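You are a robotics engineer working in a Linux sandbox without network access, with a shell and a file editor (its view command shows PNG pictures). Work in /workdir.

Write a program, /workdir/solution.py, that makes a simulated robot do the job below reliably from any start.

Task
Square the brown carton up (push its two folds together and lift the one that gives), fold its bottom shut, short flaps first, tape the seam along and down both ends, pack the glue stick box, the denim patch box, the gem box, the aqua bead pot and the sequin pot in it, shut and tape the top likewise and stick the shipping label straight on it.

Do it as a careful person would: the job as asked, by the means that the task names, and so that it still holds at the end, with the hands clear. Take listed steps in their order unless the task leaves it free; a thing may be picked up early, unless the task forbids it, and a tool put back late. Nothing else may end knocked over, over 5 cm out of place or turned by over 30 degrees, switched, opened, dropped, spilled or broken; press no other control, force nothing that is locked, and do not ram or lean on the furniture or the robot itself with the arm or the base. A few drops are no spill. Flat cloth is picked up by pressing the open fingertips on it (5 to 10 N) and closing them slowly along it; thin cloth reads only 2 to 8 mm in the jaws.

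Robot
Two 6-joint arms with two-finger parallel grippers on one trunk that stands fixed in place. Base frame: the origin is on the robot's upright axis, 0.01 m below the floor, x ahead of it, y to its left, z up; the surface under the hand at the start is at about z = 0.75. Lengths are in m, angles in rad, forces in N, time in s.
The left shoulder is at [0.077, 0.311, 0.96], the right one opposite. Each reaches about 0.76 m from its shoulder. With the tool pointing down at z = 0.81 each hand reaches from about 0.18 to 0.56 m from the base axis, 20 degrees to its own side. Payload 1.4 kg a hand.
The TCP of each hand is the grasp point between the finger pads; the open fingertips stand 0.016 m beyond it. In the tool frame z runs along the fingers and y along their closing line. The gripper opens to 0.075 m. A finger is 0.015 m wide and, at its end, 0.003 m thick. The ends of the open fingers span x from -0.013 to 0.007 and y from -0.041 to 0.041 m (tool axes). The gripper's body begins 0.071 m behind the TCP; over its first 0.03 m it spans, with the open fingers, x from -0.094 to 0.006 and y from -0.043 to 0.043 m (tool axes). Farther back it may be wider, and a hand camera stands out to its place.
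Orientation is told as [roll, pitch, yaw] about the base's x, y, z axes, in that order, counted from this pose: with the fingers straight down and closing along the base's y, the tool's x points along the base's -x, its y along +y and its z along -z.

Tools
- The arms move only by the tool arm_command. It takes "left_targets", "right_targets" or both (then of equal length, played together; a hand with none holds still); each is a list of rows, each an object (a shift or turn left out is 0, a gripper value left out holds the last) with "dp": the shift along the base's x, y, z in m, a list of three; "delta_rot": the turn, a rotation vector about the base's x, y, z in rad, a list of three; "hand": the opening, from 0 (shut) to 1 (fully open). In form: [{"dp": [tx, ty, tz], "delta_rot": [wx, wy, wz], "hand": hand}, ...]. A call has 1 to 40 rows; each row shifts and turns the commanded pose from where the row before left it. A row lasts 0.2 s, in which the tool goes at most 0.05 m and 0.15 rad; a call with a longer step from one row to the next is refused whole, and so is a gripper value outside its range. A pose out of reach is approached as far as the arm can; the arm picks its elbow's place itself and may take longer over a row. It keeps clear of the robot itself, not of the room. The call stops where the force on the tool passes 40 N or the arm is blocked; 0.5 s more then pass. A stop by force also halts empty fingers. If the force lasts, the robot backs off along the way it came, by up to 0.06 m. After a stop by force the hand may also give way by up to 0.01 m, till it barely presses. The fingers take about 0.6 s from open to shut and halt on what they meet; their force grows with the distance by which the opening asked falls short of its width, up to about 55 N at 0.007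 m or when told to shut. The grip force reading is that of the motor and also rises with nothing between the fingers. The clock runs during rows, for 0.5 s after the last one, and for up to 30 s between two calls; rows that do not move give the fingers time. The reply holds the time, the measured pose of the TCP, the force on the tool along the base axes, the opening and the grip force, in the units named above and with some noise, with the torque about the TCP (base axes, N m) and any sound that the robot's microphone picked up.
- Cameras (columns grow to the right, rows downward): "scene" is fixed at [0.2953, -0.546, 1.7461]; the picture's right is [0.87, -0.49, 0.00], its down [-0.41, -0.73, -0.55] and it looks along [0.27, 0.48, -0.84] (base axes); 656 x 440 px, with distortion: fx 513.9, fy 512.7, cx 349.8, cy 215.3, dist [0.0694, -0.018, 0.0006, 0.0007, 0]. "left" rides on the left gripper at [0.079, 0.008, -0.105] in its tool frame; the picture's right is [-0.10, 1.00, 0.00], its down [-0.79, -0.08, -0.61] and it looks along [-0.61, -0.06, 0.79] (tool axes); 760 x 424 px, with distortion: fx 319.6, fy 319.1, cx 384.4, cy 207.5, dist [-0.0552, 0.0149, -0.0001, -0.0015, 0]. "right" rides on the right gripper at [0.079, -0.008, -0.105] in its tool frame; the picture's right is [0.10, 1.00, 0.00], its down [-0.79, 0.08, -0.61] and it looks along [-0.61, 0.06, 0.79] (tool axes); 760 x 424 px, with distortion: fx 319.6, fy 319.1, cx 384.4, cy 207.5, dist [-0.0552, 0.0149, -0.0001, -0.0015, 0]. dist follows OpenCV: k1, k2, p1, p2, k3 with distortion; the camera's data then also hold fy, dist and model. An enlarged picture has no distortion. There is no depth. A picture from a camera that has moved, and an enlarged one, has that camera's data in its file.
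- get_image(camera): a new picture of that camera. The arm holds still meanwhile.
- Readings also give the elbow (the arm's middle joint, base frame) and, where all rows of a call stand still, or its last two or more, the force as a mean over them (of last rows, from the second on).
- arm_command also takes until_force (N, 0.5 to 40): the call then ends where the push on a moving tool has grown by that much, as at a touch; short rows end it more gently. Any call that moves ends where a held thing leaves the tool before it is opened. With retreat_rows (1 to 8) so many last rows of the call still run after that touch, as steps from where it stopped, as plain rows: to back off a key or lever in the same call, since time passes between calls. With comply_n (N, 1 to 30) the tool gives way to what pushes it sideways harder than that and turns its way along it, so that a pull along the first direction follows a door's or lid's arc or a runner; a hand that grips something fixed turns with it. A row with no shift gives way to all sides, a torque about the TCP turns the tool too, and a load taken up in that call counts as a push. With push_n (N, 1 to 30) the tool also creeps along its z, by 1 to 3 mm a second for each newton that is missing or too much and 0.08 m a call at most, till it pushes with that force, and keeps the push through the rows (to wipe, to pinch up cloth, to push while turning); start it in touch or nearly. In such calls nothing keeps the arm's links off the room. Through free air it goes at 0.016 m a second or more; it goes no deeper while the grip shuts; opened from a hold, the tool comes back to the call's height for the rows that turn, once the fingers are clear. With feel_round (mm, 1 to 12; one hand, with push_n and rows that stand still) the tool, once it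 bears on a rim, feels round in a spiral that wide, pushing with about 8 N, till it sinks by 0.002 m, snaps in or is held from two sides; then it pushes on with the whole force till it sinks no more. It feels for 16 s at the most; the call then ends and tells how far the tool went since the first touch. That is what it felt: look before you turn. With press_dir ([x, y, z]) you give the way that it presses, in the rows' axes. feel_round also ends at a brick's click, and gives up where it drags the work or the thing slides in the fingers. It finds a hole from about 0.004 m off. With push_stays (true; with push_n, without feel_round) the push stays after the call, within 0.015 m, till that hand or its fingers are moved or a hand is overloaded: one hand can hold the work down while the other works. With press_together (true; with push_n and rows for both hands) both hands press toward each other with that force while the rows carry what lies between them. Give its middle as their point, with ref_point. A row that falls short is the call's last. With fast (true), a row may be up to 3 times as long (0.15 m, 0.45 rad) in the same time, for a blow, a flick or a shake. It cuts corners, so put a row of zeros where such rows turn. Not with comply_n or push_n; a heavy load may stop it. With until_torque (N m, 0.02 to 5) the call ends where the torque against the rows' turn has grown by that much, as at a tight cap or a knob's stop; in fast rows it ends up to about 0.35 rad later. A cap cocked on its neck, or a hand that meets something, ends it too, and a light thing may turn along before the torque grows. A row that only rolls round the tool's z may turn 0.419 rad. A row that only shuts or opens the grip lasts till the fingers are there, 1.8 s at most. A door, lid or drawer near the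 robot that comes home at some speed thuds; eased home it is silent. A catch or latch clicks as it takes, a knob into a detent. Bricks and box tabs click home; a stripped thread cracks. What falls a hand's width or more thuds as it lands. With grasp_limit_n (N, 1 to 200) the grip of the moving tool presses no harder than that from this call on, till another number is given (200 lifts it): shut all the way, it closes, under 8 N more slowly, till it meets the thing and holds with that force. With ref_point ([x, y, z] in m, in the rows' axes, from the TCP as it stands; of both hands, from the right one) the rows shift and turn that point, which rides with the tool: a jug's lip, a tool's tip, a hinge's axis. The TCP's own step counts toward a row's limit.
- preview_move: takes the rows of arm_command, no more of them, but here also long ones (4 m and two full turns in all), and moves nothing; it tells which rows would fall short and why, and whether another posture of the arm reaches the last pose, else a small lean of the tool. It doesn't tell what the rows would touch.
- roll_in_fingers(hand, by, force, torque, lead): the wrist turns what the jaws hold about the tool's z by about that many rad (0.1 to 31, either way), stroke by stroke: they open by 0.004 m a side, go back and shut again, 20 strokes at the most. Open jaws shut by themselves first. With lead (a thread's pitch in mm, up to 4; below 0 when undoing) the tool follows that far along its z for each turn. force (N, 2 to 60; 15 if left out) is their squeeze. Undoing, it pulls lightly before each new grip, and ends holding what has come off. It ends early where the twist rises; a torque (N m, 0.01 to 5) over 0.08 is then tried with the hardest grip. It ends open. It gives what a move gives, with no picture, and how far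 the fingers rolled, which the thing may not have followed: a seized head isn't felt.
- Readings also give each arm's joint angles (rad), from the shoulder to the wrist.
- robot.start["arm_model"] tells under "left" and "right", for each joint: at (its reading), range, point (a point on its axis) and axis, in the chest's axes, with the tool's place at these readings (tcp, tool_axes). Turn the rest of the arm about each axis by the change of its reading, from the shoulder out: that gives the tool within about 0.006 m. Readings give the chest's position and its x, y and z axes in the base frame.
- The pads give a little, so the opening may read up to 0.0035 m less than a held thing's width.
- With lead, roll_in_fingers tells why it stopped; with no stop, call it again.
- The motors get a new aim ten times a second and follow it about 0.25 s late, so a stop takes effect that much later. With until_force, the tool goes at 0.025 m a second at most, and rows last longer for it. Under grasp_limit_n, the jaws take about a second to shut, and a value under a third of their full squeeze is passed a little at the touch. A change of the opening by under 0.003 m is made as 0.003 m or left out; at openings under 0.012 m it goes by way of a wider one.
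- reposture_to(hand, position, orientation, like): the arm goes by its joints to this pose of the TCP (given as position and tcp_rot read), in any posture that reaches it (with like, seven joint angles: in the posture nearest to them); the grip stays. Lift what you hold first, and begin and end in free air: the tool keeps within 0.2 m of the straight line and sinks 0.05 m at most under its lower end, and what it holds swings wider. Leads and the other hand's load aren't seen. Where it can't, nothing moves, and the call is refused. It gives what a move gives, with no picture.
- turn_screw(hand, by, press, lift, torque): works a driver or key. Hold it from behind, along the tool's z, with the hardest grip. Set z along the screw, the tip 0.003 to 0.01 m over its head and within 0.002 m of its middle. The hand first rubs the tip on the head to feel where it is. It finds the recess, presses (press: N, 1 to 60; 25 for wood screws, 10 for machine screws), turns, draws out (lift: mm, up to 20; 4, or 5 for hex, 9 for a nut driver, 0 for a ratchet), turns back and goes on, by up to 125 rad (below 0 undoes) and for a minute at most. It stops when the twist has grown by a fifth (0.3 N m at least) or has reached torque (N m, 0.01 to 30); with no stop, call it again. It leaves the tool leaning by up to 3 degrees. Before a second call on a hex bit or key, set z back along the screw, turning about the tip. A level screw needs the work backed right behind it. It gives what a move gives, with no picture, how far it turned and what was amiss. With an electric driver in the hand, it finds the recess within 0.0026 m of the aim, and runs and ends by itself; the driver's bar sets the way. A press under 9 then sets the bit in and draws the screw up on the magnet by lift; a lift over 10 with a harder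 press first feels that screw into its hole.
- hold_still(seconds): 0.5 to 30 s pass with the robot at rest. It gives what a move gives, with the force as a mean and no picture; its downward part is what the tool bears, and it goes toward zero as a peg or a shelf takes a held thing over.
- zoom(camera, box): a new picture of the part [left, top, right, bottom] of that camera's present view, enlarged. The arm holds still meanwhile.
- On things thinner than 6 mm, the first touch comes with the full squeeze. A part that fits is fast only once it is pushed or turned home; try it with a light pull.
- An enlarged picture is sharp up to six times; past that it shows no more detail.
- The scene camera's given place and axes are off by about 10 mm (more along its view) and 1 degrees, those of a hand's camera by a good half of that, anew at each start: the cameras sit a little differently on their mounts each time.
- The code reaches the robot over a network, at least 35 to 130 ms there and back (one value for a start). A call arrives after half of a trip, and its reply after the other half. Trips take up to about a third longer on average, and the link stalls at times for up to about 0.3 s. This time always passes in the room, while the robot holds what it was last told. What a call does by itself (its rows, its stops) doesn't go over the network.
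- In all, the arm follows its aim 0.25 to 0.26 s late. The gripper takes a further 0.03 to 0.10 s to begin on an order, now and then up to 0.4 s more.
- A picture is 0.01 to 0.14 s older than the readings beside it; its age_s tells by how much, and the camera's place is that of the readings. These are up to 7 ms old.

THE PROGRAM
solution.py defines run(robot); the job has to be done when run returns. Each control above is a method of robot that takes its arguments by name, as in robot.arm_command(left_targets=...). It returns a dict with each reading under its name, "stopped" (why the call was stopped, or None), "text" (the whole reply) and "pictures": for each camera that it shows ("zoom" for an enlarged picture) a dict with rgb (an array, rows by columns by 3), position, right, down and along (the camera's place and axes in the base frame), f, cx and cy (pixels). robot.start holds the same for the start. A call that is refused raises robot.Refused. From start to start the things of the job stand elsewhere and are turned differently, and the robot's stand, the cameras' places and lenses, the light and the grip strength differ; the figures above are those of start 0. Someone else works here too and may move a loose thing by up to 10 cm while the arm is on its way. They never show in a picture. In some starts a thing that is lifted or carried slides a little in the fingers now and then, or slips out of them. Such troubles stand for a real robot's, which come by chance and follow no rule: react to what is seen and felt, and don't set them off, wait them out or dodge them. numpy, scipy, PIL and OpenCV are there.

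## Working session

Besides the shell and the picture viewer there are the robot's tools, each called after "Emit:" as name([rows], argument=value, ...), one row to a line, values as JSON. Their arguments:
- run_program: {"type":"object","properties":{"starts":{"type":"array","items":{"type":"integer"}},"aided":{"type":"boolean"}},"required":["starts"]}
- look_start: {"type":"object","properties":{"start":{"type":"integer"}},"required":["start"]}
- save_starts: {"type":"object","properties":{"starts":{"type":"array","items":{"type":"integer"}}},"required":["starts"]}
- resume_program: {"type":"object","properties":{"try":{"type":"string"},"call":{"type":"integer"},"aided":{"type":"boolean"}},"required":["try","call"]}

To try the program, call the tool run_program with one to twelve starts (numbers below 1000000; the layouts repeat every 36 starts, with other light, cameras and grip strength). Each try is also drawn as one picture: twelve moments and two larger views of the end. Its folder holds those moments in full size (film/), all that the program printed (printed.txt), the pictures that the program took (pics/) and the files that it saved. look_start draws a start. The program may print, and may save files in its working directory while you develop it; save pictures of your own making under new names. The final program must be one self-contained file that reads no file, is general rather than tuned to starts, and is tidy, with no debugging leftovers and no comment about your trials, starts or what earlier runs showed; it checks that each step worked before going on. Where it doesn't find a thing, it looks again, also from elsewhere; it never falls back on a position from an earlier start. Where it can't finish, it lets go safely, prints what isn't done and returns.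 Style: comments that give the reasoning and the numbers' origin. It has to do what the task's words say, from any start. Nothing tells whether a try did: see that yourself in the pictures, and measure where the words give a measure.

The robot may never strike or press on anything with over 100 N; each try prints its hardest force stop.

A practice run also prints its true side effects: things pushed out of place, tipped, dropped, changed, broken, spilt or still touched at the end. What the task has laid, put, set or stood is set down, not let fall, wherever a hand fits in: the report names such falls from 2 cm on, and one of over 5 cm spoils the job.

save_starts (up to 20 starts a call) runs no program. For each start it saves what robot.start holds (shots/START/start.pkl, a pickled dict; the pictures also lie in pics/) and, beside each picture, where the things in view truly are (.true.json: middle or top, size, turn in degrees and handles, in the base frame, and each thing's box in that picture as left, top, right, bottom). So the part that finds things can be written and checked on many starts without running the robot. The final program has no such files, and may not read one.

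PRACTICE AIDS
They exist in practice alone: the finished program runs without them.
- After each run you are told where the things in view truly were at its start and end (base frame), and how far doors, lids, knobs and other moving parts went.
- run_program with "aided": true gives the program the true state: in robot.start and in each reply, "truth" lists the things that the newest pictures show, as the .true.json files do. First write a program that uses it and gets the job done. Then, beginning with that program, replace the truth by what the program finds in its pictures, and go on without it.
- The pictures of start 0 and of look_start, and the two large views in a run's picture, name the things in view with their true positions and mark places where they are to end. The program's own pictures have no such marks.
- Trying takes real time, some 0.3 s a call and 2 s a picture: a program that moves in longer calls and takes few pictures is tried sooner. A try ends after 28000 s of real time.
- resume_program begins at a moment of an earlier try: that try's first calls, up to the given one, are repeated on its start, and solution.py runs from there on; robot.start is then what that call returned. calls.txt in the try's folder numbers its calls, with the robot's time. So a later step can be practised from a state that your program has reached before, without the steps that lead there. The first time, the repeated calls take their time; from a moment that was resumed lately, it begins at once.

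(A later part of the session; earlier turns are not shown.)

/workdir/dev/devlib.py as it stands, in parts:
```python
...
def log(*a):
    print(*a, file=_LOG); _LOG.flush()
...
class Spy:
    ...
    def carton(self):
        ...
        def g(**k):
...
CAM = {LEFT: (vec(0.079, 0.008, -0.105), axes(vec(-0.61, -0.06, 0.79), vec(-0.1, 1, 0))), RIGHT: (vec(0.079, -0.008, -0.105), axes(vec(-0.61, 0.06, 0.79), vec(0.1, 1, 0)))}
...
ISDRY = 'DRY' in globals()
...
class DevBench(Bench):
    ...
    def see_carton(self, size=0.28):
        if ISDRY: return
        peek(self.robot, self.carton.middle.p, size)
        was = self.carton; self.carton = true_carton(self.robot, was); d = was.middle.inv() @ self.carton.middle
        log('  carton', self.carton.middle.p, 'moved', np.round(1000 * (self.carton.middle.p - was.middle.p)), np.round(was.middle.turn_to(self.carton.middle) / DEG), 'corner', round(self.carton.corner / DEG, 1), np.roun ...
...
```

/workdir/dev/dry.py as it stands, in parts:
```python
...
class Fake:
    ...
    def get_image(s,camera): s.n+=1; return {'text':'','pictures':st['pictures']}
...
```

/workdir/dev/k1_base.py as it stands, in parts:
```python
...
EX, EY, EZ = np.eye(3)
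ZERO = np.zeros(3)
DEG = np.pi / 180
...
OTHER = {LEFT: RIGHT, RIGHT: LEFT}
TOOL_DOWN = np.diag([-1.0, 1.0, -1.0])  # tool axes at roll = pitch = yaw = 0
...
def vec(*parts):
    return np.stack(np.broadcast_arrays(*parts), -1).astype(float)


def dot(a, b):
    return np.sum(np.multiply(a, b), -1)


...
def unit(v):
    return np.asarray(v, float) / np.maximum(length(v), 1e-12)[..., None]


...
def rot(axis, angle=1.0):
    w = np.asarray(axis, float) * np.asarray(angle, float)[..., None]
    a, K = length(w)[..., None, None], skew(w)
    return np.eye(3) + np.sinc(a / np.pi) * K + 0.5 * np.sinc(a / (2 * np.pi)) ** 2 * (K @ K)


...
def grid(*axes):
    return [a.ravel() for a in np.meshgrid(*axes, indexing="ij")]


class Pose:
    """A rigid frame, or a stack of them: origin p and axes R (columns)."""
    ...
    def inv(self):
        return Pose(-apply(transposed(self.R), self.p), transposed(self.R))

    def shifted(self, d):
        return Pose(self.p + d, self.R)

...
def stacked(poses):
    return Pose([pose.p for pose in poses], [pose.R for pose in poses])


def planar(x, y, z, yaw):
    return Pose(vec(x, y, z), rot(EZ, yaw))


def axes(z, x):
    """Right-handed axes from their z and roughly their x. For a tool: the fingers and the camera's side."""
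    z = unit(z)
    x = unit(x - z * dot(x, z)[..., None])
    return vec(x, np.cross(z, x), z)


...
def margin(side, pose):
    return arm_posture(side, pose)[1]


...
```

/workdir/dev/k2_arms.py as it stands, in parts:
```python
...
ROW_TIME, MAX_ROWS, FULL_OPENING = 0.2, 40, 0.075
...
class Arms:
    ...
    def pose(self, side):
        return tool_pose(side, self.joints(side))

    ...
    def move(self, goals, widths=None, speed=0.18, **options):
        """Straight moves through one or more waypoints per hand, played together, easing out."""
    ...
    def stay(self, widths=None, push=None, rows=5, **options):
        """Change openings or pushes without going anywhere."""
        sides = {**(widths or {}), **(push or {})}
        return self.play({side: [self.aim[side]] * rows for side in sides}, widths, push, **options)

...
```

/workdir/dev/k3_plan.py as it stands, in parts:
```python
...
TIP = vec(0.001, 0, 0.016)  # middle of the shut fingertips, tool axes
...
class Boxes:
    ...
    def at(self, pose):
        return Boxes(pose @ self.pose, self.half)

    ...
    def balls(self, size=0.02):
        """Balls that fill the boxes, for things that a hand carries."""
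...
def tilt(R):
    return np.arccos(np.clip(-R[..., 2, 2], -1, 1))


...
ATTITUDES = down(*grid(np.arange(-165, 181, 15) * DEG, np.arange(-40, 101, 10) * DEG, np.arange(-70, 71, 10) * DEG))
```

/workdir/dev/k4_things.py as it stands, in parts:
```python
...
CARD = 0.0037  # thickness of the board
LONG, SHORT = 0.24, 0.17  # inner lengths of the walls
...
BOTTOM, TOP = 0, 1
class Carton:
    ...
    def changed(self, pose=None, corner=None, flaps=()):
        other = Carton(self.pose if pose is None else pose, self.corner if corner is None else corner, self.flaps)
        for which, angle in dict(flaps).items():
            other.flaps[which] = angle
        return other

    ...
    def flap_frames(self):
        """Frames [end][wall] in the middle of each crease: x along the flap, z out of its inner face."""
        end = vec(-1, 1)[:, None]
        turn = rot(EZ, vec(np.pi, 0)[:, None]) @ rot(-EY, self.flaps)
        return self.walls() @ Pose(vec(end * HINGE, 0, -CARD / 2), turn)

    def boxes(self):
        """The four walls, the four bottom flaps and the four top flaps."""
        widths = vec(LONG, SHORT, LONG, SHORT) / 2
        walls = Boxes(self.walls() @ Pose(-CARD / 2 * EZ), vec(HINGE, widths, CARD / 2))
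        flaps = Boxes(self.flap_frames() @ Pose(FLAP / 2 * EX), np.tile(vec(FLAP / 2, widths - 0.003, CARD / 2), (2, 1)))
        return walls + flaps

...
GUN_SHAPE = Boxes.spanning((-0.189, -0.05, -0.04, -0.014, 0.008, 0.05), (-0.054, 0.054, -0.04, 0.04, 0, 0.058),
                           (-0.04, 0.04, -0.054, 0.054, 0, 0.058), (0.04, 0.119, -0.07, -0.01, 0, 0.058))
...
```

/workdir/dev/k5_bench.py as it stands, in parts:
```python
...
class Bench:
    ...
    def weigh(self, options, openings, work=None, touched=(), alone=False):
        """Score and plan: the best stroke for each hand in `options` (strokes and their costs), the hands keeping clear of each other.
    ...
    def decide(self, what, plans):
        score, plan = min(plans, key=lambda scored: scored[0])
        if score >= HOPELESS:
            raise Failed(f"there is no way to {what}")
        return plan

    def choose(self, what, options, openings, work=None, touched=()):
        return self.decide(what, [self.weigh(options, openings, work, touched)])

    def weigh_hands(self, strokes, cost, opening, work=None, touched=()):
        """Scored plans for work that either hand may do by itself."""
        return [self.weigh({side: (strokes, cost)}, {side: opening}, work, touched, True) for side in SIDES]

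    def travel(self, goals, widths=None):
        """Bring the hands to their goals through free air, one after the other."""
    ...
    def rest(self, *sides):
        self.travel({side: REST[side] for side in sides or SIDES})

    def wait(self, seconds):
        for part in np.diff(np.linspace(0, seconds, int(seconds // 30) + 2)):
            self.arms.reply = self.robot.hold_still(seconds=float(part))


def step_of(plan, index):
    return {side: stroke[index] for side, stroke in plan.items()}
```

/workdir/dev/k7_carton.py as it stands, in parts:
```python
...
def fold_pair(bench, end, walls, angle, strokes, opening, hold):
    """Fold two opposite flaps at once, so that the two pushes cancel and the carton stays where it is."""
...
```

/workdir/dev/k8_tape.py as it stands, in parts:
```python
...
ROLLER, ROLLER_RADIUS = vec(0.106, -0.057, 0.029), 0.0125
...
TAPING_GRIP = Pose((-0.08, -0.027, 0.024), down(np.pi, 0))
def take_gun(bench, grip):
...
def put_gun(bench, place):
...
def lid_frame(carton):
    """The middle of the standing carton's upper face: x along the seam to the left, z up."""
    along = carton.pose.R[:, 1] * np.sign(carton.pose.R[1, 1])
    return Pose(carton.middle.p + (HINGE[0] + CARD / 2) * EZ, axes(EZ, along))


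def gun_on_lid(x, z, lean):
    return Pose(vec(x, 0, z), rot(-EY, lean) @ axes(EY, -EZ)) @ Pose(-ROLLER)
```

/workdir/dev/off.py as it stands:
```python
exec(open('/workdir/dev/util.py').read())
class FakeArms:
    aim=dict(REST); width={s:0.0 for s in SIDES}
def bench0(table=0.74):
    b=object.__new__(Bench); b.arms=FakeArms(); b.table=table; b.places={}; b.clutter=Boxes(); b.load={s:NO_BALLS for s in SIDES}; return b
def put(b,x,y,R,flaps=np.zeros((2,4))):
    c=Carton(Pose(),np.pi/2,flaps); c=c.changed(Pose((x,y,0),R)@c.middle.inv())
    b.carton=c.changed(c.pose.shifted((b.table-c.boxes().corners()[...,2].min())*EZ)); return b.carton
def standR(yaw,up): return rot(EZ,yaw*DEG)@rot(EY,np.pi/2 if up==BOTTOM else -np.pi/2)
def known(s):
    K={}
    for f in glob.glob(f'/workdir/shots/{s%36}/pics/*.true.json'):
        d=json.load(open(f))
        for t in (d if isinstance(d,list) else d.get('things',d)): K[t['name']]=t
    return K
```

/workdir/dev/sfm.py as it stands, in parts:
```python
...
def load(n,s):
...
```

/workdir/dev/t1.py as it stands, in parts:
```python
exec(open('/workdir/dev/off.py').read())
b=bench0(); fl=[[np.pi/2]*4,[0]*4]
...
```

```bash
cd /workdir && cat dev/util.py dev/g.py | head -70; ls runs/039_start28/pics | grep png | tail -8
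```

```text
import sys,glob,json,pickle,os
sys.path.insert(0,'/workdir/dev')
for _f in sorted(glob.glob('/workdir/dev/k[0-9]*.py')): exec(compile(open(_f).read(),_f,'exec'))
from PIL import Image
np.set_printoptions(precision=3,suppress=True,linewidth=200)
def loadpic(f):
    c=json.load(open(f[:-4]+'.json')); c={k:(np.array(v) if isinstance(v,list) else v) for k,v in c.items()}
    c['rgb']=np.array(Image.open(f).convert('RGB')); return c
def rundir(n,s=None):
    return sorted(glob.glob(f'/workdir/runs/{int(n):03d}_start'+('*' if s is None else str(s))))[0]
def hist(n,s=None): return pickle.load(open(rundir(n,s)+'/hist.pkl','rb'))
def save(im,f='/workdir/dev/m.png'): Image.fromarray(im).save(f)
ROLLER=vec(0.106,-0.057,0.029)
GRIP=Pose((-0.08,-0.027,0.024),down(np.pi,-20*DEG)); HELD=GRIP.inv(); GUNCOM=vec(-0.01,-0.012,0.025)
def gunlog(robot,A,held=HELD):
    t=robot.truth['red tape gun']; G=A.pose(RIGHT)@held
    if 'red tape gun' in robot.seen: log('   gun handle err',np.round(1000*(G.inv()@t['handles'][0]-(-0.1235,-0.027,0.029))),'centre err',np.round(1000*(G.inv()@t['centre']-(-0.03,-0.009,0.029))),'tilt',t['tilt'],[n for n in robot.seen if 'tape' in n and 'gun' not in n])
def take_gun(robot,A,G,grip,avoid):
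    R=RIGHT; g=G@grip
    A.move({R:dev_space(robot,A,R,avoid=avoid,opening=0.05).route(A.aim[R],g@Pose(-0.06*EZ))},{R:0.05})
    A.move({R:g},speed=0.06); A.settle(R)
    A.stay({R:0},rows=1); A.burden[R]=(3.7,grip.inv()@GUNCOM)
    A.move({R:g.shifted(0.04*EZ)},speed=0.06); gunlog(robot,A,grip.inv())
def put_gun(robot,A,G,grip):
    R=RIGHT; g=G@grip
    A.move({R:g},speed=0.05); A.burden[R]=(0,ZERO); A.stay(push={R:ZERO},rows=2)
    A.stay({R:0.05},rows=1); A.move({R:g@Pose(-0.06*EZ)},speed=0.1)
def park_gun(robot,A,K,at=(0.39,-0.45)):
    R=RIGHT; G=true_gun(robot); grip=Pose((-0.09,-0.027,0.024),down(0,25*DEG))
    take_gun(robot,A,G,grip,K.boxes())
    P=planar(*at,robot.table,-110*DEG)@Pose((0.085,0.027,0))
    A.move({R:(P@grip).shifted(0.04*EZ)},speed=0.1)
    put_gun(robot,A,P,grip)
    return P
134_right.png
144_zoom.png
145_right.png
146_left.png
```

```bash
cd /workdir && cat >> dev/k8_tape.py <<'E'


# The roller's way in the lid's frame: x, z, lean of the gun in degrees, and push along x and z.
END = LONG / 2 + CARD + ROLLER_RADIUS
ROLL_FORCE, HOLD_FORCE = 5.0, 12.0
UP_FIRST_END = [(-END - 0.035, -0.048, 40, 0, 0), (-END - 0.004, -0.05, 40, 0, 0), (-END, -0.052, 40, ROLL_FORCE, 0),
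                (-END, -0.006, 40, ROLL_FORCE, 0), (-END, -0.006, 40, 0, 0), (-END + 0.002, 0.014, 25, 0, 0)]
FIRST_HALF = [(-0.116, 0.014, 10, 0, 0), (-0.114, 0.0125, 10, 0, -ROLL_FORCE), (-0.015, 0.0125, 10, 0, -ROLL_FORCE)]
SECOND_HALF = [(0.05, 0.0125, 10, 0, -ROLL_FORCE), (0.118, 0.0125, 0, 0, -ROLL_FORCE), (0.118, 0.0125, 0, 0, 0)]
DOWN_LAST_END = [(END + 0.006, 0.016, -30, 0, 0), (END + 0.008, -0.012, -54, 0, 0), (END, -0.012, -54, 0, 0),
                 (END, -0.012, -54, -ROLL_FORCE, 0), (END, -0.062, -54, -ROLL_FORCE, 0)]
CUT = [(END, -0.07, -50, -2, 0), (END + 0.006, -0.07, -22, -2, 0)]
CLEAR = [(END + 0.03, -0.06, -22, 0, 0), (END + 0.03, 0.045, -12, 0, 0), (0.0, 0.05, 15, 0, 0)]


def gun_stroke(bench, way):
    x, z, lean = np.transpose(way)[:3]
    return lid_frame(bench.carton) @ gun_on_lid(x, z, lean * DEG) @ bench.held.inv()


def roll_tape(bench, way):
    """Run the roller along a part of its way and return what was heard."""
    heard = ""
    for pose, (*_, along, up) in zip(gun_stroke(bench, way), way):
        bench.arms.move({RIGHT: pose}, speed=0.025 if along or up else 0.05, push={RIGHT: lid_frame(bench.carton).R @ (along, 0, up)})
        heard += bench.arms.reply.get("heard") or ""
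    return heard


def plan_beside_gun(bench, way, holds, cost, opening):
    """The best of the left hand's `holds` on the lid (poses of its fingertips) while the gun goes its `way`."""
    gun = gun_stroke(bench, way[:1] + way)
    strokes = lid_frame(bench.carton) @ holds[:, None].shifted(vec(0, 0, np.r_[0.05, np.zeros(len(way))])) @ Pose(-TIP)
    return bench.weigh({RIGHT: (gun[None], 0), LEFT: (strokes, cost)}, {LEFT: opening, RIGHT: 0.022})


def plan_straddle(bench):
    lean, twist, face = grid(np.arange(0, 60, 5) * DEG, np.arange(-20, 21, 10) * DEG, (0, np.pi))
    holds = Pose((0.06, 0, 0), rot(EZ, twist) @ rot(EY, lean) @ rot(EZ, face) @ TOOL_DOWN)
    return plan_beside_gun(bench, FIRST_HALF, holds, (lean - 0.5) ** 2 + twist**2, FULL_OPENING)


def plan_pin(bench):
    x, attitude = grid((0.0, 0.05, 0.08, 0.105), range(len(ATTITUDES)))
    holds = Pose(vec(x, -0.066, 0), ATTITUDES[attitude])
    return plan_beside_gun(bench, SECOND_HALF[-1:] + DOWN_LAST_END[::2] + CUT[1:] + CLEAR[:2], holds, 0.5 * tilt(holds.R) ** 2, 0)


def tape_seam(bench, end):
    arms = bench.arms
    ajar, shut = bench.carton, bench.carton.changed(flaps={(end, wall): np.pi / 2 for wall in range(4)})
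    bench.carton = shut
    hold = bench.decide("hold the long flaps down", [plan_straddle(bench)])[LEFT]
    pin = bench.decide("steady the carton", [plan_pin(bench)])[LEFT]
    bench.carton = ajar
    bench.travel({RIGHT: gun_stroke(bench, UP_FIRST_END)[0], LEFT: hold[0].shifted(0.02 * EZ)}, {LEFT: FULL_OPENING})
    arms.move({LEFT: hold[1]}, speed=0.05, push={LEFT: -HOLD_FORCE * EZ})
    bench.carton = shut
    roll_tape(bench, UP_FIRST_END + FIRST_HALF)
    arms.stay(push={LEFT: ZERO}, rows=2)
    arms.move({LEFT: hold[0]})
    bench.rest(LEFT)
    roll_tape(bench, SECOND_HALF)
    bench.travel({LEFT: pin[0]}, {LEFT: 0})
    arms.move({LEFT: pin[1]}, speed=0.05)
    arms.stay(push={LEFT: -HOLD_FORCE * EZ})
    roll_tape(bench, DOWN_LAST_END + CUT + CLEAR[:2])
    arms.stay(push={LEFT: ZERO}, rows=2)
    arms.move({LEFT: pin[0]})
    bench.rest(LEFT)
    roll_tape(bench, CLEAR[2:])
E
cat > dev/tp.py <<'E'
_roll=roll_tape
def roll_tape(b,way):
    h=''
    for w in way:
        h+=_roll(b,[w]); g=lid_frame(b.carton).inv()@b.arms.pose(RIGHT)@b.held
        if not ISDRY: log('>  cmd',round(w[0]*1000),round(w[1]*1000),w[2:],'roller',np.round(1000*(g@ROLLER)),'lean',round(np.arctan2(g.R[0,0],-g.R[2,0])/DEG),b.arms.reply.get('heard'),b.robot.carton()[:26])
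    return h
def look_from(b,side,at,eye,size=0.1):
    az,el,d,roll=grid(np.arange(-180,180,15)*DEG,np.arange(0,80,10)*DEG,(0.2,0.25,0.3,0.36),np.arange(0,360,20)*DEG)
    u=vec(np.cos(az)*np.cos(el),np.sin(az)*np.cos(el),np.sin(el))
    cam=Pose(at+u*d[:,None],axes(-u,np.cross(-u,EZ))@rot(EZ,roll)@rot(EX,-0.3))
    st=(cam@Pose(*CAM[side]).inv())[:,None]
    p=b.choose('look',{side:(st,8*(1-dot(u,unit(eye)))+d)},{side:0.075},[b.carton.boxes()])
    b.travel(step_of(p,0),{side:0.075})
E
cat > /tmp/a.py <<'E'
exec(open('/workdir/dev/off.py').read())
for table in (0.73,0.75):
  b=bench0(table); b.held=(Pose((-0.005,0.008,-0.005))@TAPING_GRIP).inv(); b.load[RIGHT]=GUN_SHAPE.at(b.held).balls()
  for pos in ((0.41,-0.02),(0.44,-0.03),(0.44,-0.07),(0.47,-0.05)):
    s=''
    for yaw in (25,32,40,48):
      c=put(b,*pos,standR(yaw,TOP),np.full((2,4),np.pi/2))
      s+=f' {yaw}:{plan_straddle(b)[0]:.1f}/{plan_pin(b)[0]:.1f}/{margin(RIGHT,gun_stroke(b,UP_FIRST_END)).min():.2f}'
    print(table,pos,s)
E
time python3 /tmp/a.py
```

```text
0.73 (0.41, -0.02)  25:0.0/1.3/0.12 32:0.0/0.2/0.24 40:0.0/1.0/0.37 48:0.0/4.1/0.50
0.73 (0.44, -0.03)  25:0.0/1.0/0.21 32:0.0/0.2/0.32 40:0.0/0.2/0.46 48:0.0/0.2/0.55
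0.73 (0.44, -0.07)  25:0.0/0.3/0.24 32:0.0/0.2/0.35 40:0.0/0.2/0.49 48:0.0/1.9/0.48
0.73 (0.47, -0.05)  25:0.0/0.8/0.30 32:0.0/0.2/0.42 40:0.0/0.2/0.57 48:0.0/0.6/0.52
0.75 (0.41, -0.02)  25:0.0/1.7/0.20 32:0.0/0.3/0.30 40:0.0/0.2/0.42 48:0.0/0.2/0.55
0.75 (0.44, -0.03)  25:0.0/1.1/0.27 32:0.0/0.3/0.38 40:0.0/0.2/0.51 48:0.0/0.1/0.55
0.75 (0.44, -0.07)  25:0.0/0.3/0.30 32:0.0/0.2/0.41 40:0.0/0.1/0.54 48:0.0/0.4/0.48
0.75 (0.47, -0.05)  25:0.0/0.8/0.36 32:0.0/0.3/0.48 40:0.0/0.2/0.61 48:0.0/0.1/0.52
real	0m9.909s
user	0m9.407s
sys	0m0.364s
```

```bash
cd /workdir && cat > dev/e8.py <<'E'
def experiment(robot, A):
    b=DevBench(robot,A)
    fold_pair(b,TOP,(1,3),120*DEG,one_tip_strokes,0,120); b.see_carton()
    if ISDRY: b.carton.flaps[1,1::2]=1.5
    fold_pair(b,TOP,(0,2),92*DEG,one_tip_strokes,0,60); b.rest(LEFT); b.see_carton()
    take_gun(b,TAPING_GRIP)
    b.held=(Pose((-0.005,0.008,-0.005))@TAPING_GRIP).inv(); A.point[RIGHT]=b.held@ROLLER
    b.see_carton()
    if ISDRY: b.carton.flaps[1,0::2]=55*DEG
    tape_seam(b,TOP); b.see_carton()
    put_gun(b,planar(0.39,-0.45,robot.table,-110*DEG)@Pose((0.085,0.027,0)))
    lid=lid_frame(b.carton)
    look_from(b,LEFT,lid@(0.1,0,-0.02),lid.R@(1,0,0.8)); robot.get_image(camera=LEFT)
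    look_from(b,RIGHT,lid@(-0.1,0,-0.02),lid.R@(-1,0,0.8)); robot.get_image(camera=RIGHT)
E
dev/B tp.py,e8.py 28 051 404
```

```text
resume 051_start28 404
> fold the flaps scores [0.79]
>     right margin 0.39 z[ 0.    0.64 -0.77] cam[-0.   -0.77 -0.64] -> z[ 0.    0.64 -0.77] cam[-0.   -0.77 -0.64]
>     left margin 0.23 z[ 0.34 -0.84 -0.42] cam[ 0.07  0.47 -0.88] -> z[-0.07 -0.37 -0.93] cam[-0.3   0.89 -0.34]
> fold the flaps scores [0.39]
>     left margin 0.35 z[-0.17 -0.91 -0.38] cam[ 0.05  0.38 -0.93] -> z[ 0.09 -0.69 -0.72] cam[ 0.41  0.68 -0.6 ]
>     right margin 0.27 z[ 0.56  0.7  -0.46] cam[-0.82  0.54 -0.18] -> z[ 0.25  0.43 -0.87] cam[-0.87  0.5  -0.  ]
> hold the long flaps down scores [0.0]
>     right margin 0.71 z[0.76 0.65 0.  ] cam[-0.11  0.13 -0.98] -> z[0.76 0.65 0.  ] cam[-0.11  0.13 -0.98]
>     left margin 1.0 z[ 0.33 -0.38 -0.87] cam[-0.57  0.65 -0.5 ] -> z[ 0.33 -0.38 -0.87] cam[-0.57  0.65 -0.5 ]
> steady the carton scores [0.33]
>     right margin 0.35 z[0.76 0.65 0.  ] cam[-0.  0. -1.] -> z[0.76 0.65 0.  ] cam[ 0.14 -0.16 -0.98]
>     left margin 0.82 z[ 0.05 -0.69 -0.72] cam[-0.53  0.59 -0.6 ] -> z[ 0.05 -0.69 -0.72] cam[-0.53  0.59 -0.6 ]
> look scores [0.21]
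>     left margin 0.79 z[ 0.21 -0.64 -0.74] cam[-0.97 -0.24 -0.07] -> z[ 0.21 -0.64 -0.74] cam[-0.97 -0.24 -0.07]
> look scores [0.63]
>     right margin 0.16 z[-0.21  0.81 -0.54] cam[0.45 0.57 0.69] -> z[-0.21  0.81 -0.54] cam[0.45 0.57 0.69]
dry calls 76 worst margin (np.float64(0.073), 75, 'right', array([ 0.495, -0.155,  0.901]))
```

Emit:
resume_program(try="051_start28", call=404, aided=true)

```text
start 28: the program ran to its end; ended at 1338 s after 82 calls; force stops 0; side effects: order carton back top is still touched; picture: runs/052_start28/film.png
truly, at the start (base frame, m): brown carton middle [0.493, 0.022, 0.75], turned -91.0 degrees; glue stick box middle [0.617, 0.331, 0.768], turned -80.0 degrees; brown carton inside top [0.449, 0.023, 0.836], turned -91.0 degrees; denim patch box middle [0.538, 0.317, 0.767], turned -80.0 degrees; gem box middle [0.458, 0.303, 0.769], turned -80.0 degrees; aqua bead pot middle [0.373, 0.334, 0.775], turned -80.0 degrees; sequin pot middle [0.389, 0.245, 0.775], turned -80.0 degrees; shipping label middle [0.673, -0.267, 0.823], turned -87.0 degrees; brown carton back bottom flap middle [0.396, -0.145, 0.76], turned to 0.0 degrees (shut 90.0, open 0.0); brown carton front bottom flap middle [0.4, 0.024, 0.75], turned to 0.0 degrees (shut 90.0, open 0.0); brown carton right bottom flap middle [0.399, -0.181, 0.753], turned to -0.0 degrees (shut 90.0, open 0.0); brown carton left bottom flap middle [0.404, 0.059, 0.757], turned to 0.0 degrees (shut 90.0, open 0.0); brown carton back wall middle [0.49, -0.147, 0.76], turned to 178.0 degrees (shut 90.0, open 0.0); brown carton right wall middle [0.489, -0.183, 0.753], turned to 2.0 degrees (shut 90.0, open 0.0); brown carton left wall middle [0.494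, 0.057, 0.757], turned to 2.0 degrees (shut 90.0, open 0.0); brown carton back top flap middle [0.583, -0.15, 0.76], turned to 0.0 degrees (shut 90.0, open 0.0)
truly, at the end (base frame, m): brown carton middle [0.619, -0.024, 0.8], turned -51.0 degrees; glue stick box middle [0.484, -0.058, 0.767], turned 131.0 degrees; denim patch box middle [0.545, -0.009, 0.766], turned -52.0 degrees; aqua bead pot middle [0.635, -0.127, 0.774], turned -95.0 degrees; shipping label middle [0.673, -0.267, 0.823], turned -87.0 degrees; brown carton left top flap middle [0.503, -0.018, 0.849], turned to 88.0 degrees (shut 90.0, open 0.0); brown carton left wall middle [0.475, 0.015, 0.8], turned to 89.1 degrees (shut 90.0, open 0.0); brown carton right top flap middle [0.601, -0.141, 0.85], turned to 86.8 degrees (shut 90.0, open 0.0); brown carton back top flap middle [0.485, -0.136, 0.894], turned to -1.3 degrees (shut 90.0, open 0.0); brown carton right wall middle [0.629, -0.174, 0.8], turned to 89.1 degrees (shut 90.0, open 0.0); brown carton front top flap middle [0.593, -0.045, 0.878], turned to 51.3 degrees (shut 90.0, open 0.0); brown carton left bottom flap middle [0.503, -0.018, 0.753], turned to 89.7 degrees (shut 90.0, open 0.0); brown carton back wall middle [0.485, -0.135, 0.8], turned to 90.9 degrees (shut 90.0, open 0.0); brown carton right bottom flap middle [0.601, -0.141, 0.753], turned to 89.7 degrees (shut 90.0, open 0.0); label feeder middle [0.699, -0.266, 0.785], turned -87.0 degrees; brown carton back bottom flap middle [0.519, -0.108, 0.75], turned to 90.0 degrees (shut 90.0, open 0.0)
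truly, parts that move: brown carton back bottom flap turns from 90 (shut) to 0 (open) degrees: 0 at the start, 0 to 90.1 on the way, 90 at the end; brown carton front bottom flap turns from 90 (shut) to 0 (open) degrees: 0 at the start, 0 to 90 on the way, 90 at the end; brown carton right bottom flap turns from 90 (shut) to 0 (open) degrees: -0 at the start, -0 to 89.8 on the way, 89.7 at the end; brown carton left bottom flap turns from 90 (shut) to 0 (open) degrees: 0 at the start, 0 to 89.8 on the way, 89.7 at the end; brown carton back wall turns from 90 (shut) to 0 (open) degrees: 178 at the start, 89.2 to 178 on the way, 90.9 at the end; brown carton right wall turns from 90 (shut) to 0 (open) degrees: 2 at the start, 2 to 90.8 on the way, 89.1 at the end; brown carton left wall turns from 90 (shut) to 0 (open) degrees: 2 at the start, 2 to 90.8 on the way, 89.1 at the end; brown carton back top flap turns from 90 (shut) to 0 (open) degrees: 0 at the start, -1.3 to 12.1 on the way, -1.3 at the end
```

```bash
cd /workdir && sed -i 's#s/\\\[ /\[/g"#s/\\[ /[/g; s/ (bb|fb|lb|rb)=90//g; s/ t90//; s/ W=90\\.[0-9]//"#' dev/L && G='^>  cmd|carton|!!|L\[.*R\[|Err|Fail' N=80 W=230 dev/L "" 3 520
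```

```text
runs/052_start28
#407 | L[0.312 0.104 0.911] e[0 -1 -2] r[0 -1 0] F[-5 4 -3] w0.0 | R[0.513 -0.142 0.91 ] e[3 -3 -7] r[0 0 0] F[15 -2 1] w0.0 C[0.48, 0.038, 0.8] y-49 lt=-19 rt=-9
#408 | L[0.329 0.084 0.92 ] e[-1 0 -1] r[0 0 0] F[-6 5 -3] w0.0 | R[0.489 -0.118 0.92 ] e[-5 2 -2] r[0 2 -1] F[14 -1 2] w0.0 C[0.48, 0.036, 0.8] y-49 rt=16
#409 | L[0.347 0.063 0.917] e[1 -2 0] r[0 0 0] F[-8 6 -2] w0.0 | R[0.474 -0.102 0.913] e[-4 0 -4] r[1 3 -2] F[14 -2 1] w0.0 C[0.48, 0.036, 0.8] y-49 lt=23 rt=33
#410 | L[0.363 0.046 0.902] e[1 -2 -1] r[-1 0 0] F[-8 6 1] w0.0 | R[0.461 -0.086 0.898] e[-3 1 -4] r[2 3 -2] F[13 -3 2] w0.0 C[0.48, 0.036, 0.8] y-49 lt=44 rt=54
#411 | L[0.374 0.032 0.881] e[2 -4 -1] r[-1 -1 0] F[-7 4 3] w0.0 | R[0.452 -0.076 0.877] e[-3 1 -3] r[2 2 -1] F[8 -3 4] w0.0 C[0.48, 0.036, 0.8] y-49 lt=69 rt=74
#412 | L[0.378 0.028 0.853] e[3 -5 -4] r[-1 -1 0] F[-6 3 2] w0.0 | R[0.457 -0.067 0.854] e[4 7 -1] r[2 -2 2] F[1 -1 6] w0.0 C[0.48, 0.037, 0.8] y-49 lt=96 rt=95
#413 | L[0.364 0.044 0.823] e[-7 7 -10] r[2 2 0] F[-6 4 2] w0.0 | R[0.476 -0.072 0.833] e[18 8 2] r[2 -7 4] F[-2 3 6] w0.0 C[0.48, 0.037, 0.8] y-49 lt=137 rt=117
#414 hold t=1028.6 | L[0.362 0.046 0.822] e[-9 9 -11] r[3 2 0] F[-5 3 2] w0.0 | R[0.477 -0.073 0.831] e[19 6 0] r[2 -7 4] F[-1 2 6] w0.0 C[0.48, 0.037, 0.8] y-49 lt=140 rt=120
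#415 hold t=1053.2 | L[0.362 0.046 0.822] e[-9 10 -11] r[3 2 0] F[-5 3 2] w0.0 | R[0.477 -0.074 0.831] e[19 6 0] r[2 -7 4] F[-1 2 6] w0.0
#416 hold t=1077.7 | L[0.362 0.046 0.822] e[-9 10 -11] r[3 2 0] F[-5 3 2] w0.0 | R[0.477 -0.074 0.831] e[19 6 0] r[2 -7 4] F[-1 2 6] w0.0
#417 hold t=1102.3 | L[0.362 0.046 0.822] e[-9 10 -11] r[3 2 0] F[-5 3 2] w0.0 | R[0.477 -0.074 0.831] e[19 6 0] r[2 -7 4] F[-1 2 6] w0.0
#418 hold t=1126.9 | L[0.362 0.046 0.822] e[-9 10 -11] r[3 2 0] F[-5 3 2] w0.0 | R[0.477 -0.074 0.831] e[19 6 0] r[2 -7 4] F[-1 2 6] w0.0
#419 | L[0.313 0.106 0.911] e[0 2 -3] r[1 1 0] F[6 -3 1] w0.0 | R[0.51 -0.141 0.912] e[1 -1 -4] r[0 0 0] F[-13 0 -3] w0.0 C[0.48, 0.037, 0.8] y-49 lt=86 rt=72
 carton [0.413 -0.019 0.8 ] moved [-1. 0. -0.] [-0. 0. -0.] corner 91.0 [[90, 90, 90, 90], [0, 72, 1, 86]]
#423 | L[0.483 0.055 0.919] e[1 2 -2] r[0 0 0] F[12 2 0] w0.0 | R[0.336 -0.085 0.917] e[-4 2 -5] r[0 1 0] F[-6 -4 -2] w0.0 C[0.48, 0.037, 0.8] y-49 lt=85 rt=72
#424 | L[0.48 0.052 0.919] e[10 11 -1] r[1 -2 1] F[14 6 2] w0.0 | R[0.343 -0.083 0.904] e[-9 -8 -17] r[-2 4 -2] F[-10 -7 -1] w0.0 C[0.48, 0.037, 0.8] y-49 bt=10 ft=5 lt=85 rt=72
#425 | L[0.487 0.052 0.921] e[30 21 6] r[2 -6 4] F[14 7 5] w0.0 | R[0.344 -0.078 0.893] e[-21 -13 -23] r[-4 7 -2] F[-14 -9 2] w0.0 C[0.487, 0.036, 0.8] y-52 bt=11 ft=5 lt=85 rt=72
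#426 | L[0.49 0.049 0.922] e[43 27 17] r[2 -8 5] F[14 10 6] w0.0 | R[0.344 -0.08 0.873] e[-31 -24 -33] r[-7 9 -2] F[-17 -11 4] w0.0 C[0.492, 0.034, 0.8] y-53 bt=9 ft=7 lt=85 rt=72
#427 | L[0.498 0.051 0.924] e[60 36 31] r[2 -11 8] F[11 14 10] w0.0 | R[0.359 -0.085 0.87 ] e[-25 -36 -24] r[-10 6 -3] F[-18 -13 10] w0.0 C[0.501, 0.036, 0.8] y-51 bt=9 ft=7 lt=85 rt=73
#428 | L[0.508 0.053 0.927] e[76 43 48] r[2 -15 11] F[8 14 14] w0.0 | R[0.376 -0.091 0.866] e[-13 -47 -15] r[-12 3 -4] F[-17 -13 14] w0.0 C[0.511, 0.038, 0.8] y-49 bt=9 ft=7 lt=85 rt=73 W=90
#429 | L[0.52 0.053 0.931] e[90 45 68] r[1 -19 12] F[4 15 18] w0.0 | R[0.395 -0.098 0.861] e[4 -56 -3] r[-15 -3 -4] F[-19 -16 18] w0.0 C[0.522, 0.038, 0.8] y-47 bt=10 ft=7 lt=85 rt=73 W=9
#430 hold t=1167.9 | L[0.519 0.051 0.93 ] e[89 43 68] r[1 -19 12] F[2 15 18] w0.0 | R[0.397 -0.099 0.859] e[6 -57 -6] r[-16 -3 -3] F[-15 -14 18] w0.0 C[0.523, 0.038, 0.8] y-47 bt=12 ft=9 lt=85 rt=76 W=9
#431 hold t=1188.5 | L[0.508 0.04 0.926] e[78 32 63] r[2 -18 10] F[1 14 18] w0.0 | R[0.398 -0.099 0.858] e[7 -57 -7] r[-16 -3 -3] F[-12 -13 18] w0.0 C[0.525, 0.039, 0.8] y-48 bt=12 ft=21 lt=85 rt=81 W=
#432 hold t=1209.1 | L[0.452 0.02 0.863] e[22 12 1] r[3 -5 3] F[3 2 8] w0.0 | R[0.406 -0.091 0.858] e[15 -49 -7] r[-15 -6 -2] F[-9 -11 15] w0.0 C[0.522, 0.056, 0.8] y-43 bt=8 ft=89 lt=90 rt=90 W=89.2
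#433 | L[0.484 0.055 0.916] e[2 3 -6] r[1 -1 0] F[-12 -1 -1] w0.0 | R[0.339 -0.088 0.918] e[0 -2 -4] r[-1 0 0] F[6 3 -1] w0.0 C[0.515, 0.071, 0.8] y-40 ft=52 lt=88 rt=87 W=89.2
 carton [0.461 0.004 0.801] moved [48. 22. 0.] [-0. -0. 10.] corner 89.1 [[90, 90, 90, 90], [52, 87, 1, 88]]
 carton [0.461 0.004 0.8 ] moved [-0. 0. -0.] [-0. 0. -0.] corner 89.0 [[90, 90, 90, 90], [52, 87, 1, 88]]
> steady the carton scores [0.2]
> cmd -171 -48 (40, 0, 0) roller [-168. -2. -46.] lean 39 None C[0.515, 0.071, 0.8] y-40 
> cmd -140 -50 (40, 0, 0) roller [-139. 1. -52.] lean 41 None C[0.515, 0.071, 0.8] y-40 
> cmd -136 -52 (40, 5.0, 0) roller [-142. -1. -54.] lean 40 None C[0.515, 0.071, 0.8] y-40 
> cmd -136 -6 (40, 5.0, 0) roller [-142. -1. -14.] lean 40 None C[0.515, 0.071, 0.8] y-40 
> cmd -136 -6 (40, 0, 0) roller [-139. 1. -12.] lean 40 None C[0.515, 0.071, 0.8] y-40 
> cmd -134 14 (25, 0, 0) roller [-130. 3. 7.] lean 26 None C[0.515, 0.071, 0.8] y-40 
> cmd -116 14 (10, 0, 0) roller [-112. 2. 7.] lean 11 None C[0.515, 0.071, 0.8] y-40 
> cmd -114 12 (10, 0, -5.0) roller [-113. 0. 9.] lean 11 None C[0.515, 0.071, 0.8] y-40 
> cmd -15 12 (10, 0, -5.0) roller [-28. -4. 8.] lean 8 None C[0.515, 0.071, 0.8] y-40 
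> cmd 50 12 (10, 0, -5.0) roller [38. -3. 9.] lean 8 None C[0.515, 0.071, 0.8] y-40 
> cmd 118 12 (0, 0, -5.0) roller [109. 0. 9.] lean -1 None C[0.515, 0.071, 0.8] y-40 
> cmd 118 12 (0, 0, 0) roller [116. -8. 23.] lean 0 None C[0.515, 0.071, 0.8] y-40 
> cmd 142 16 (-30, 0, 0) roller [143. 2. 10.] lean -30 None C[0.516, 0.071, 0.8] y-40 
> cmd 144 -12 (-54, 0, 0) roller [145. 1. -19.] lean -54 None C[0.516, 0.071, 0.8] y-40 
> cmd 136 -12 (-54, 0, 0) roller [134. 5. -23.] lean -54 None C[0.516, 0.071, 0.8] y-40 
> cmd 136 -12 (-54, -5.0, 0) roller [136. 3. -24.] lean -54 None C[0.516, 0.071, 0.8] y-40 
> cmd 136 -62 (-54, -5.0, 0) roller [136. -1. -62.] lean -54 None C[0.516, 0.071, 0.8] y-40 
#469 | R[0.272 0.174 0.931] e[3 -2 -4] r[0 0 -1] F[0 10 -10] w21.8 !! heard: rip
> cmd 136 -70 (-50, -2, 0) roller [133. 1. -74.] lean -50 rip C[0.516, 0.071, 0.8] y-40 
> cmd 142 -70 (-22, -2, 0) roller [148. -11. -58.] lean -21 None C[0.516, 0.071, 0.8] y-40 
> cmd 166 -60 (-22, 0, 0) roller [167. 5. -67.] lean -22 None C[0.516, 0.071, 0.8] y-40 
#472 | R[0.339 0.117 1.083] e[1 -2 -10] r[-1 1 0] F[-1 0 -10] w21.8 !! heard: snap
> cmd 166 45 (-12, 0, 0) roller [165. 5. 35.] lean -12 snap C[0.516, 0.071, 0.8] y-40 
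> cmd 0 50 (15, 0, 0) roller [12. 2. 48.] lean 17 None C[0.6, -0.013, 0.8] y-47 t
 carton [0.537 -0.074 0.8 ] moved [77. -77. 0.] [0. -0. -7.] corner 89.2 [[90, 90, 90, 90], [51, 87, 1, 88]]
```

View /workdir/dev/m.png

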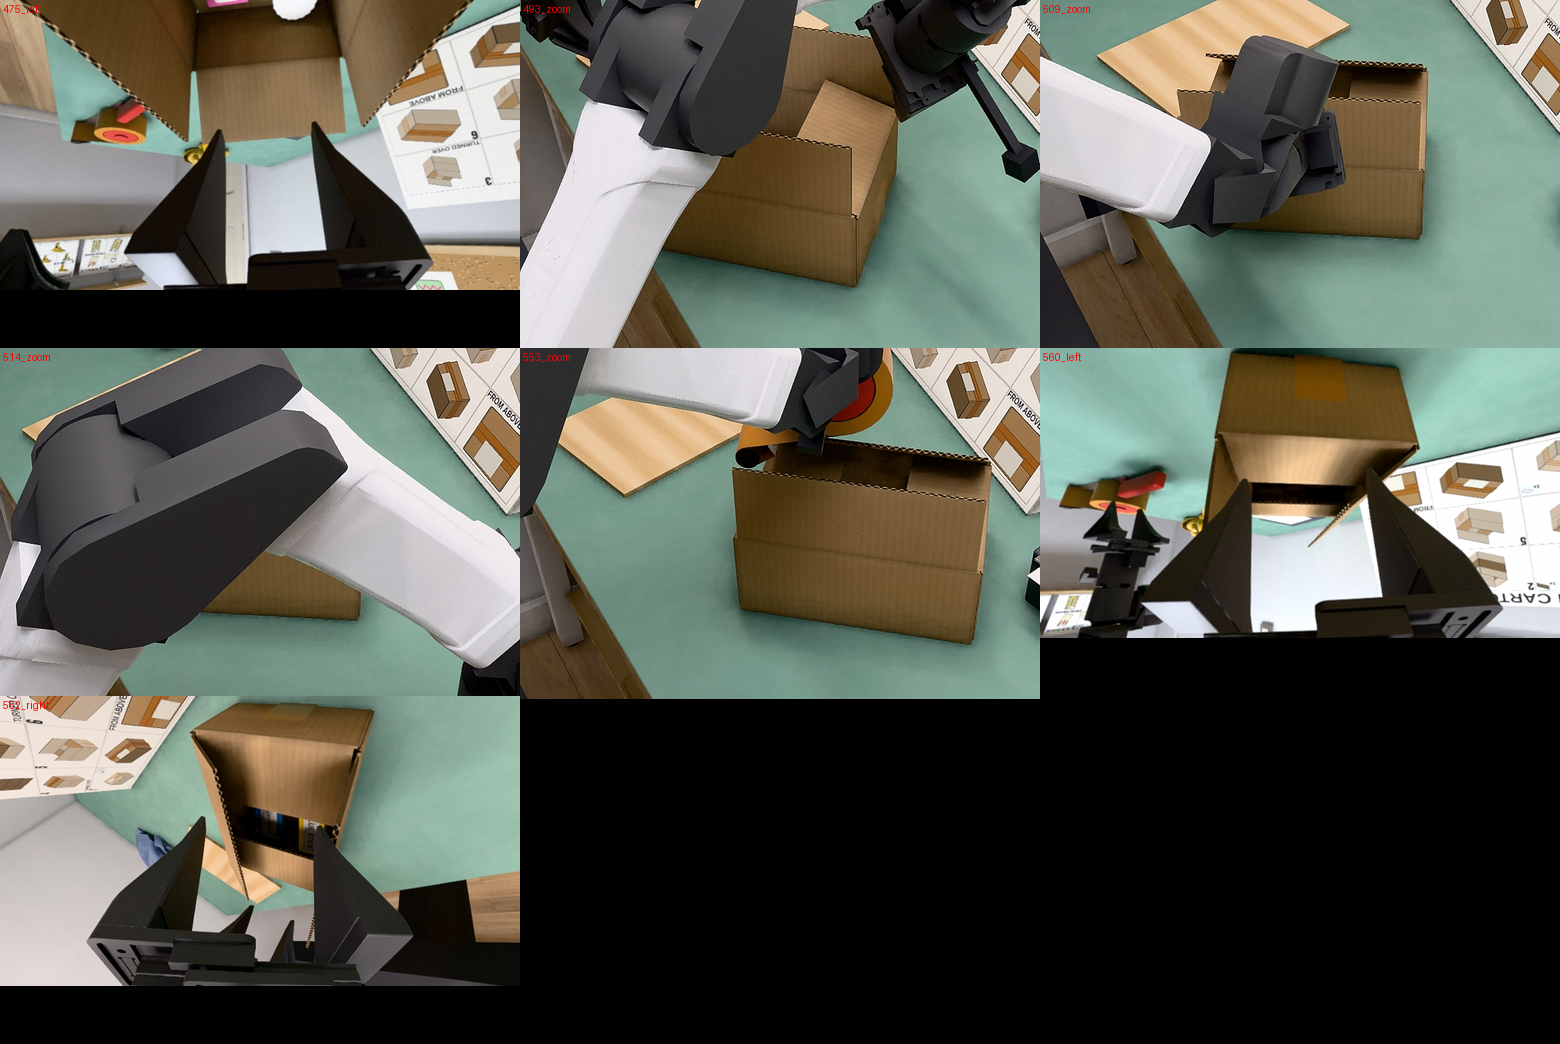

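```bash
cd /workdir && cat >> dev/k7_carton.py <<'E'


def press_flap(bench, end, wall, angle, hold=15):
    """Press a folded short flap far into the carton: its crease keeps only about 0.6 of a bend."""
    arms, carton = bench.arms, bench.carton
    now = carton.flaps[end, wall]
    states = [carton.changed(flaps={(end, wall): a}) for a in np.r_[now, np.linspace(now, angle, 6)]]
    frames = stacked([state.flap_frames()[end, wall] for state in states])
    tips = frames @ (0.055, 0, -CARD / 2) + np.outer(np.arange(7) == 0, 0.03 * EZ)
    strokes = Pose(tips, ATTITUDES[:, None]) @ Pose(-TIP)
    cost = tilt(ATTITUDES) ** 2 + 2 * dot(ATTITUDES[..., 0], frames.R[0, :, 1]) ** 2
    plan = bench.decide("press a short flap in", bench.weigh_hands(strokes, cost, 0, [state.boxes() for state in states]))
    side, = plan
    bench.rest(OTHER[side])
    bench.travel(step_of(plan, 0), {side: 0})
    for k, force in enumerate((0, 2, 3, 4, 5, 6), 1):
        arms.move(step_of(plan, k), speed=0.05, push={side: force * unit(frames.R[k, :, 2] - 2 * EZ)})
    bench.wait(hold)
    arms.move({side: plan[side][-2::-1]}, speed=0.08, push={side: ZERO})
    bench.carton = carton.changed(flaps={(end, wall): 0.61 * angle})
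E
cat > dev/e8.py <<'E'
def experiment(robot, A):
    b=DevBench(robot,A); b.see_carton()
    press_flap(b,TOP,1,138*DEG,1); b.see_carton()
    press_flap(b,TOP,1,138*DEG,1); b.see_carton()
    press_flap(b,TOP,1,138*DEG,50); b.see_carton()
    fold_pair(b,TOP,(0,2),92*DEG,one_tip_strokes,0,10); b.rest(LEFT); b.see_carton()
E
dev/B tp.py,e8.py 28 052 420
```

```text
resume 052_start28 420
> press a short flap in scores [0.05, 0.27]
>     right margin 0.28 z[ 0.12  0.12 -0.98] cam[ 0.71 -0.71  0.  ] -> z[ 0.12  0.12 -0.98] cam[ 0.71 -0.71  0.  ]
> press a short flap in scores [0.05, 0.25]
>     right margin 0.28 z[ 0.12  0.12 -0.98] cam[ 0.71 -0.71  0.  ] -> z[ 0.12  0.12 -0.98] cam[ 0.71 -0.71  0.  ]
> press a short flap in scores [0.05, 0.25]
>     right margin 0.28 z[ 0.12  0.12 -0.98] cam[ 0.71 -0.71  0.  ] -> z[ 0.12  0.12 -0.98] cam[ 0.71 -0.71  0.  ]
> fold the flaps scores [0.39]
>     left margin 0.36 z[-0.17 -0.91 -0.38] cam[ 0.05  0.38 -0.92] -> z[ 0.09 -0.69 -0.72] cam[ 0.41  0.68 -0.6 ]
>     right margin 0.27 z[ 0.56  0.7  -0.46] cam[-0.82  0.54 -0.18] -> z[ 0.25  0.43 -0.87] cam[-0.87  0.5  -0.  ]
dry calls 43 worst margin (np.float64(0.189), 1, 'left', array([0.257, 0.457, 1.023]))
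```

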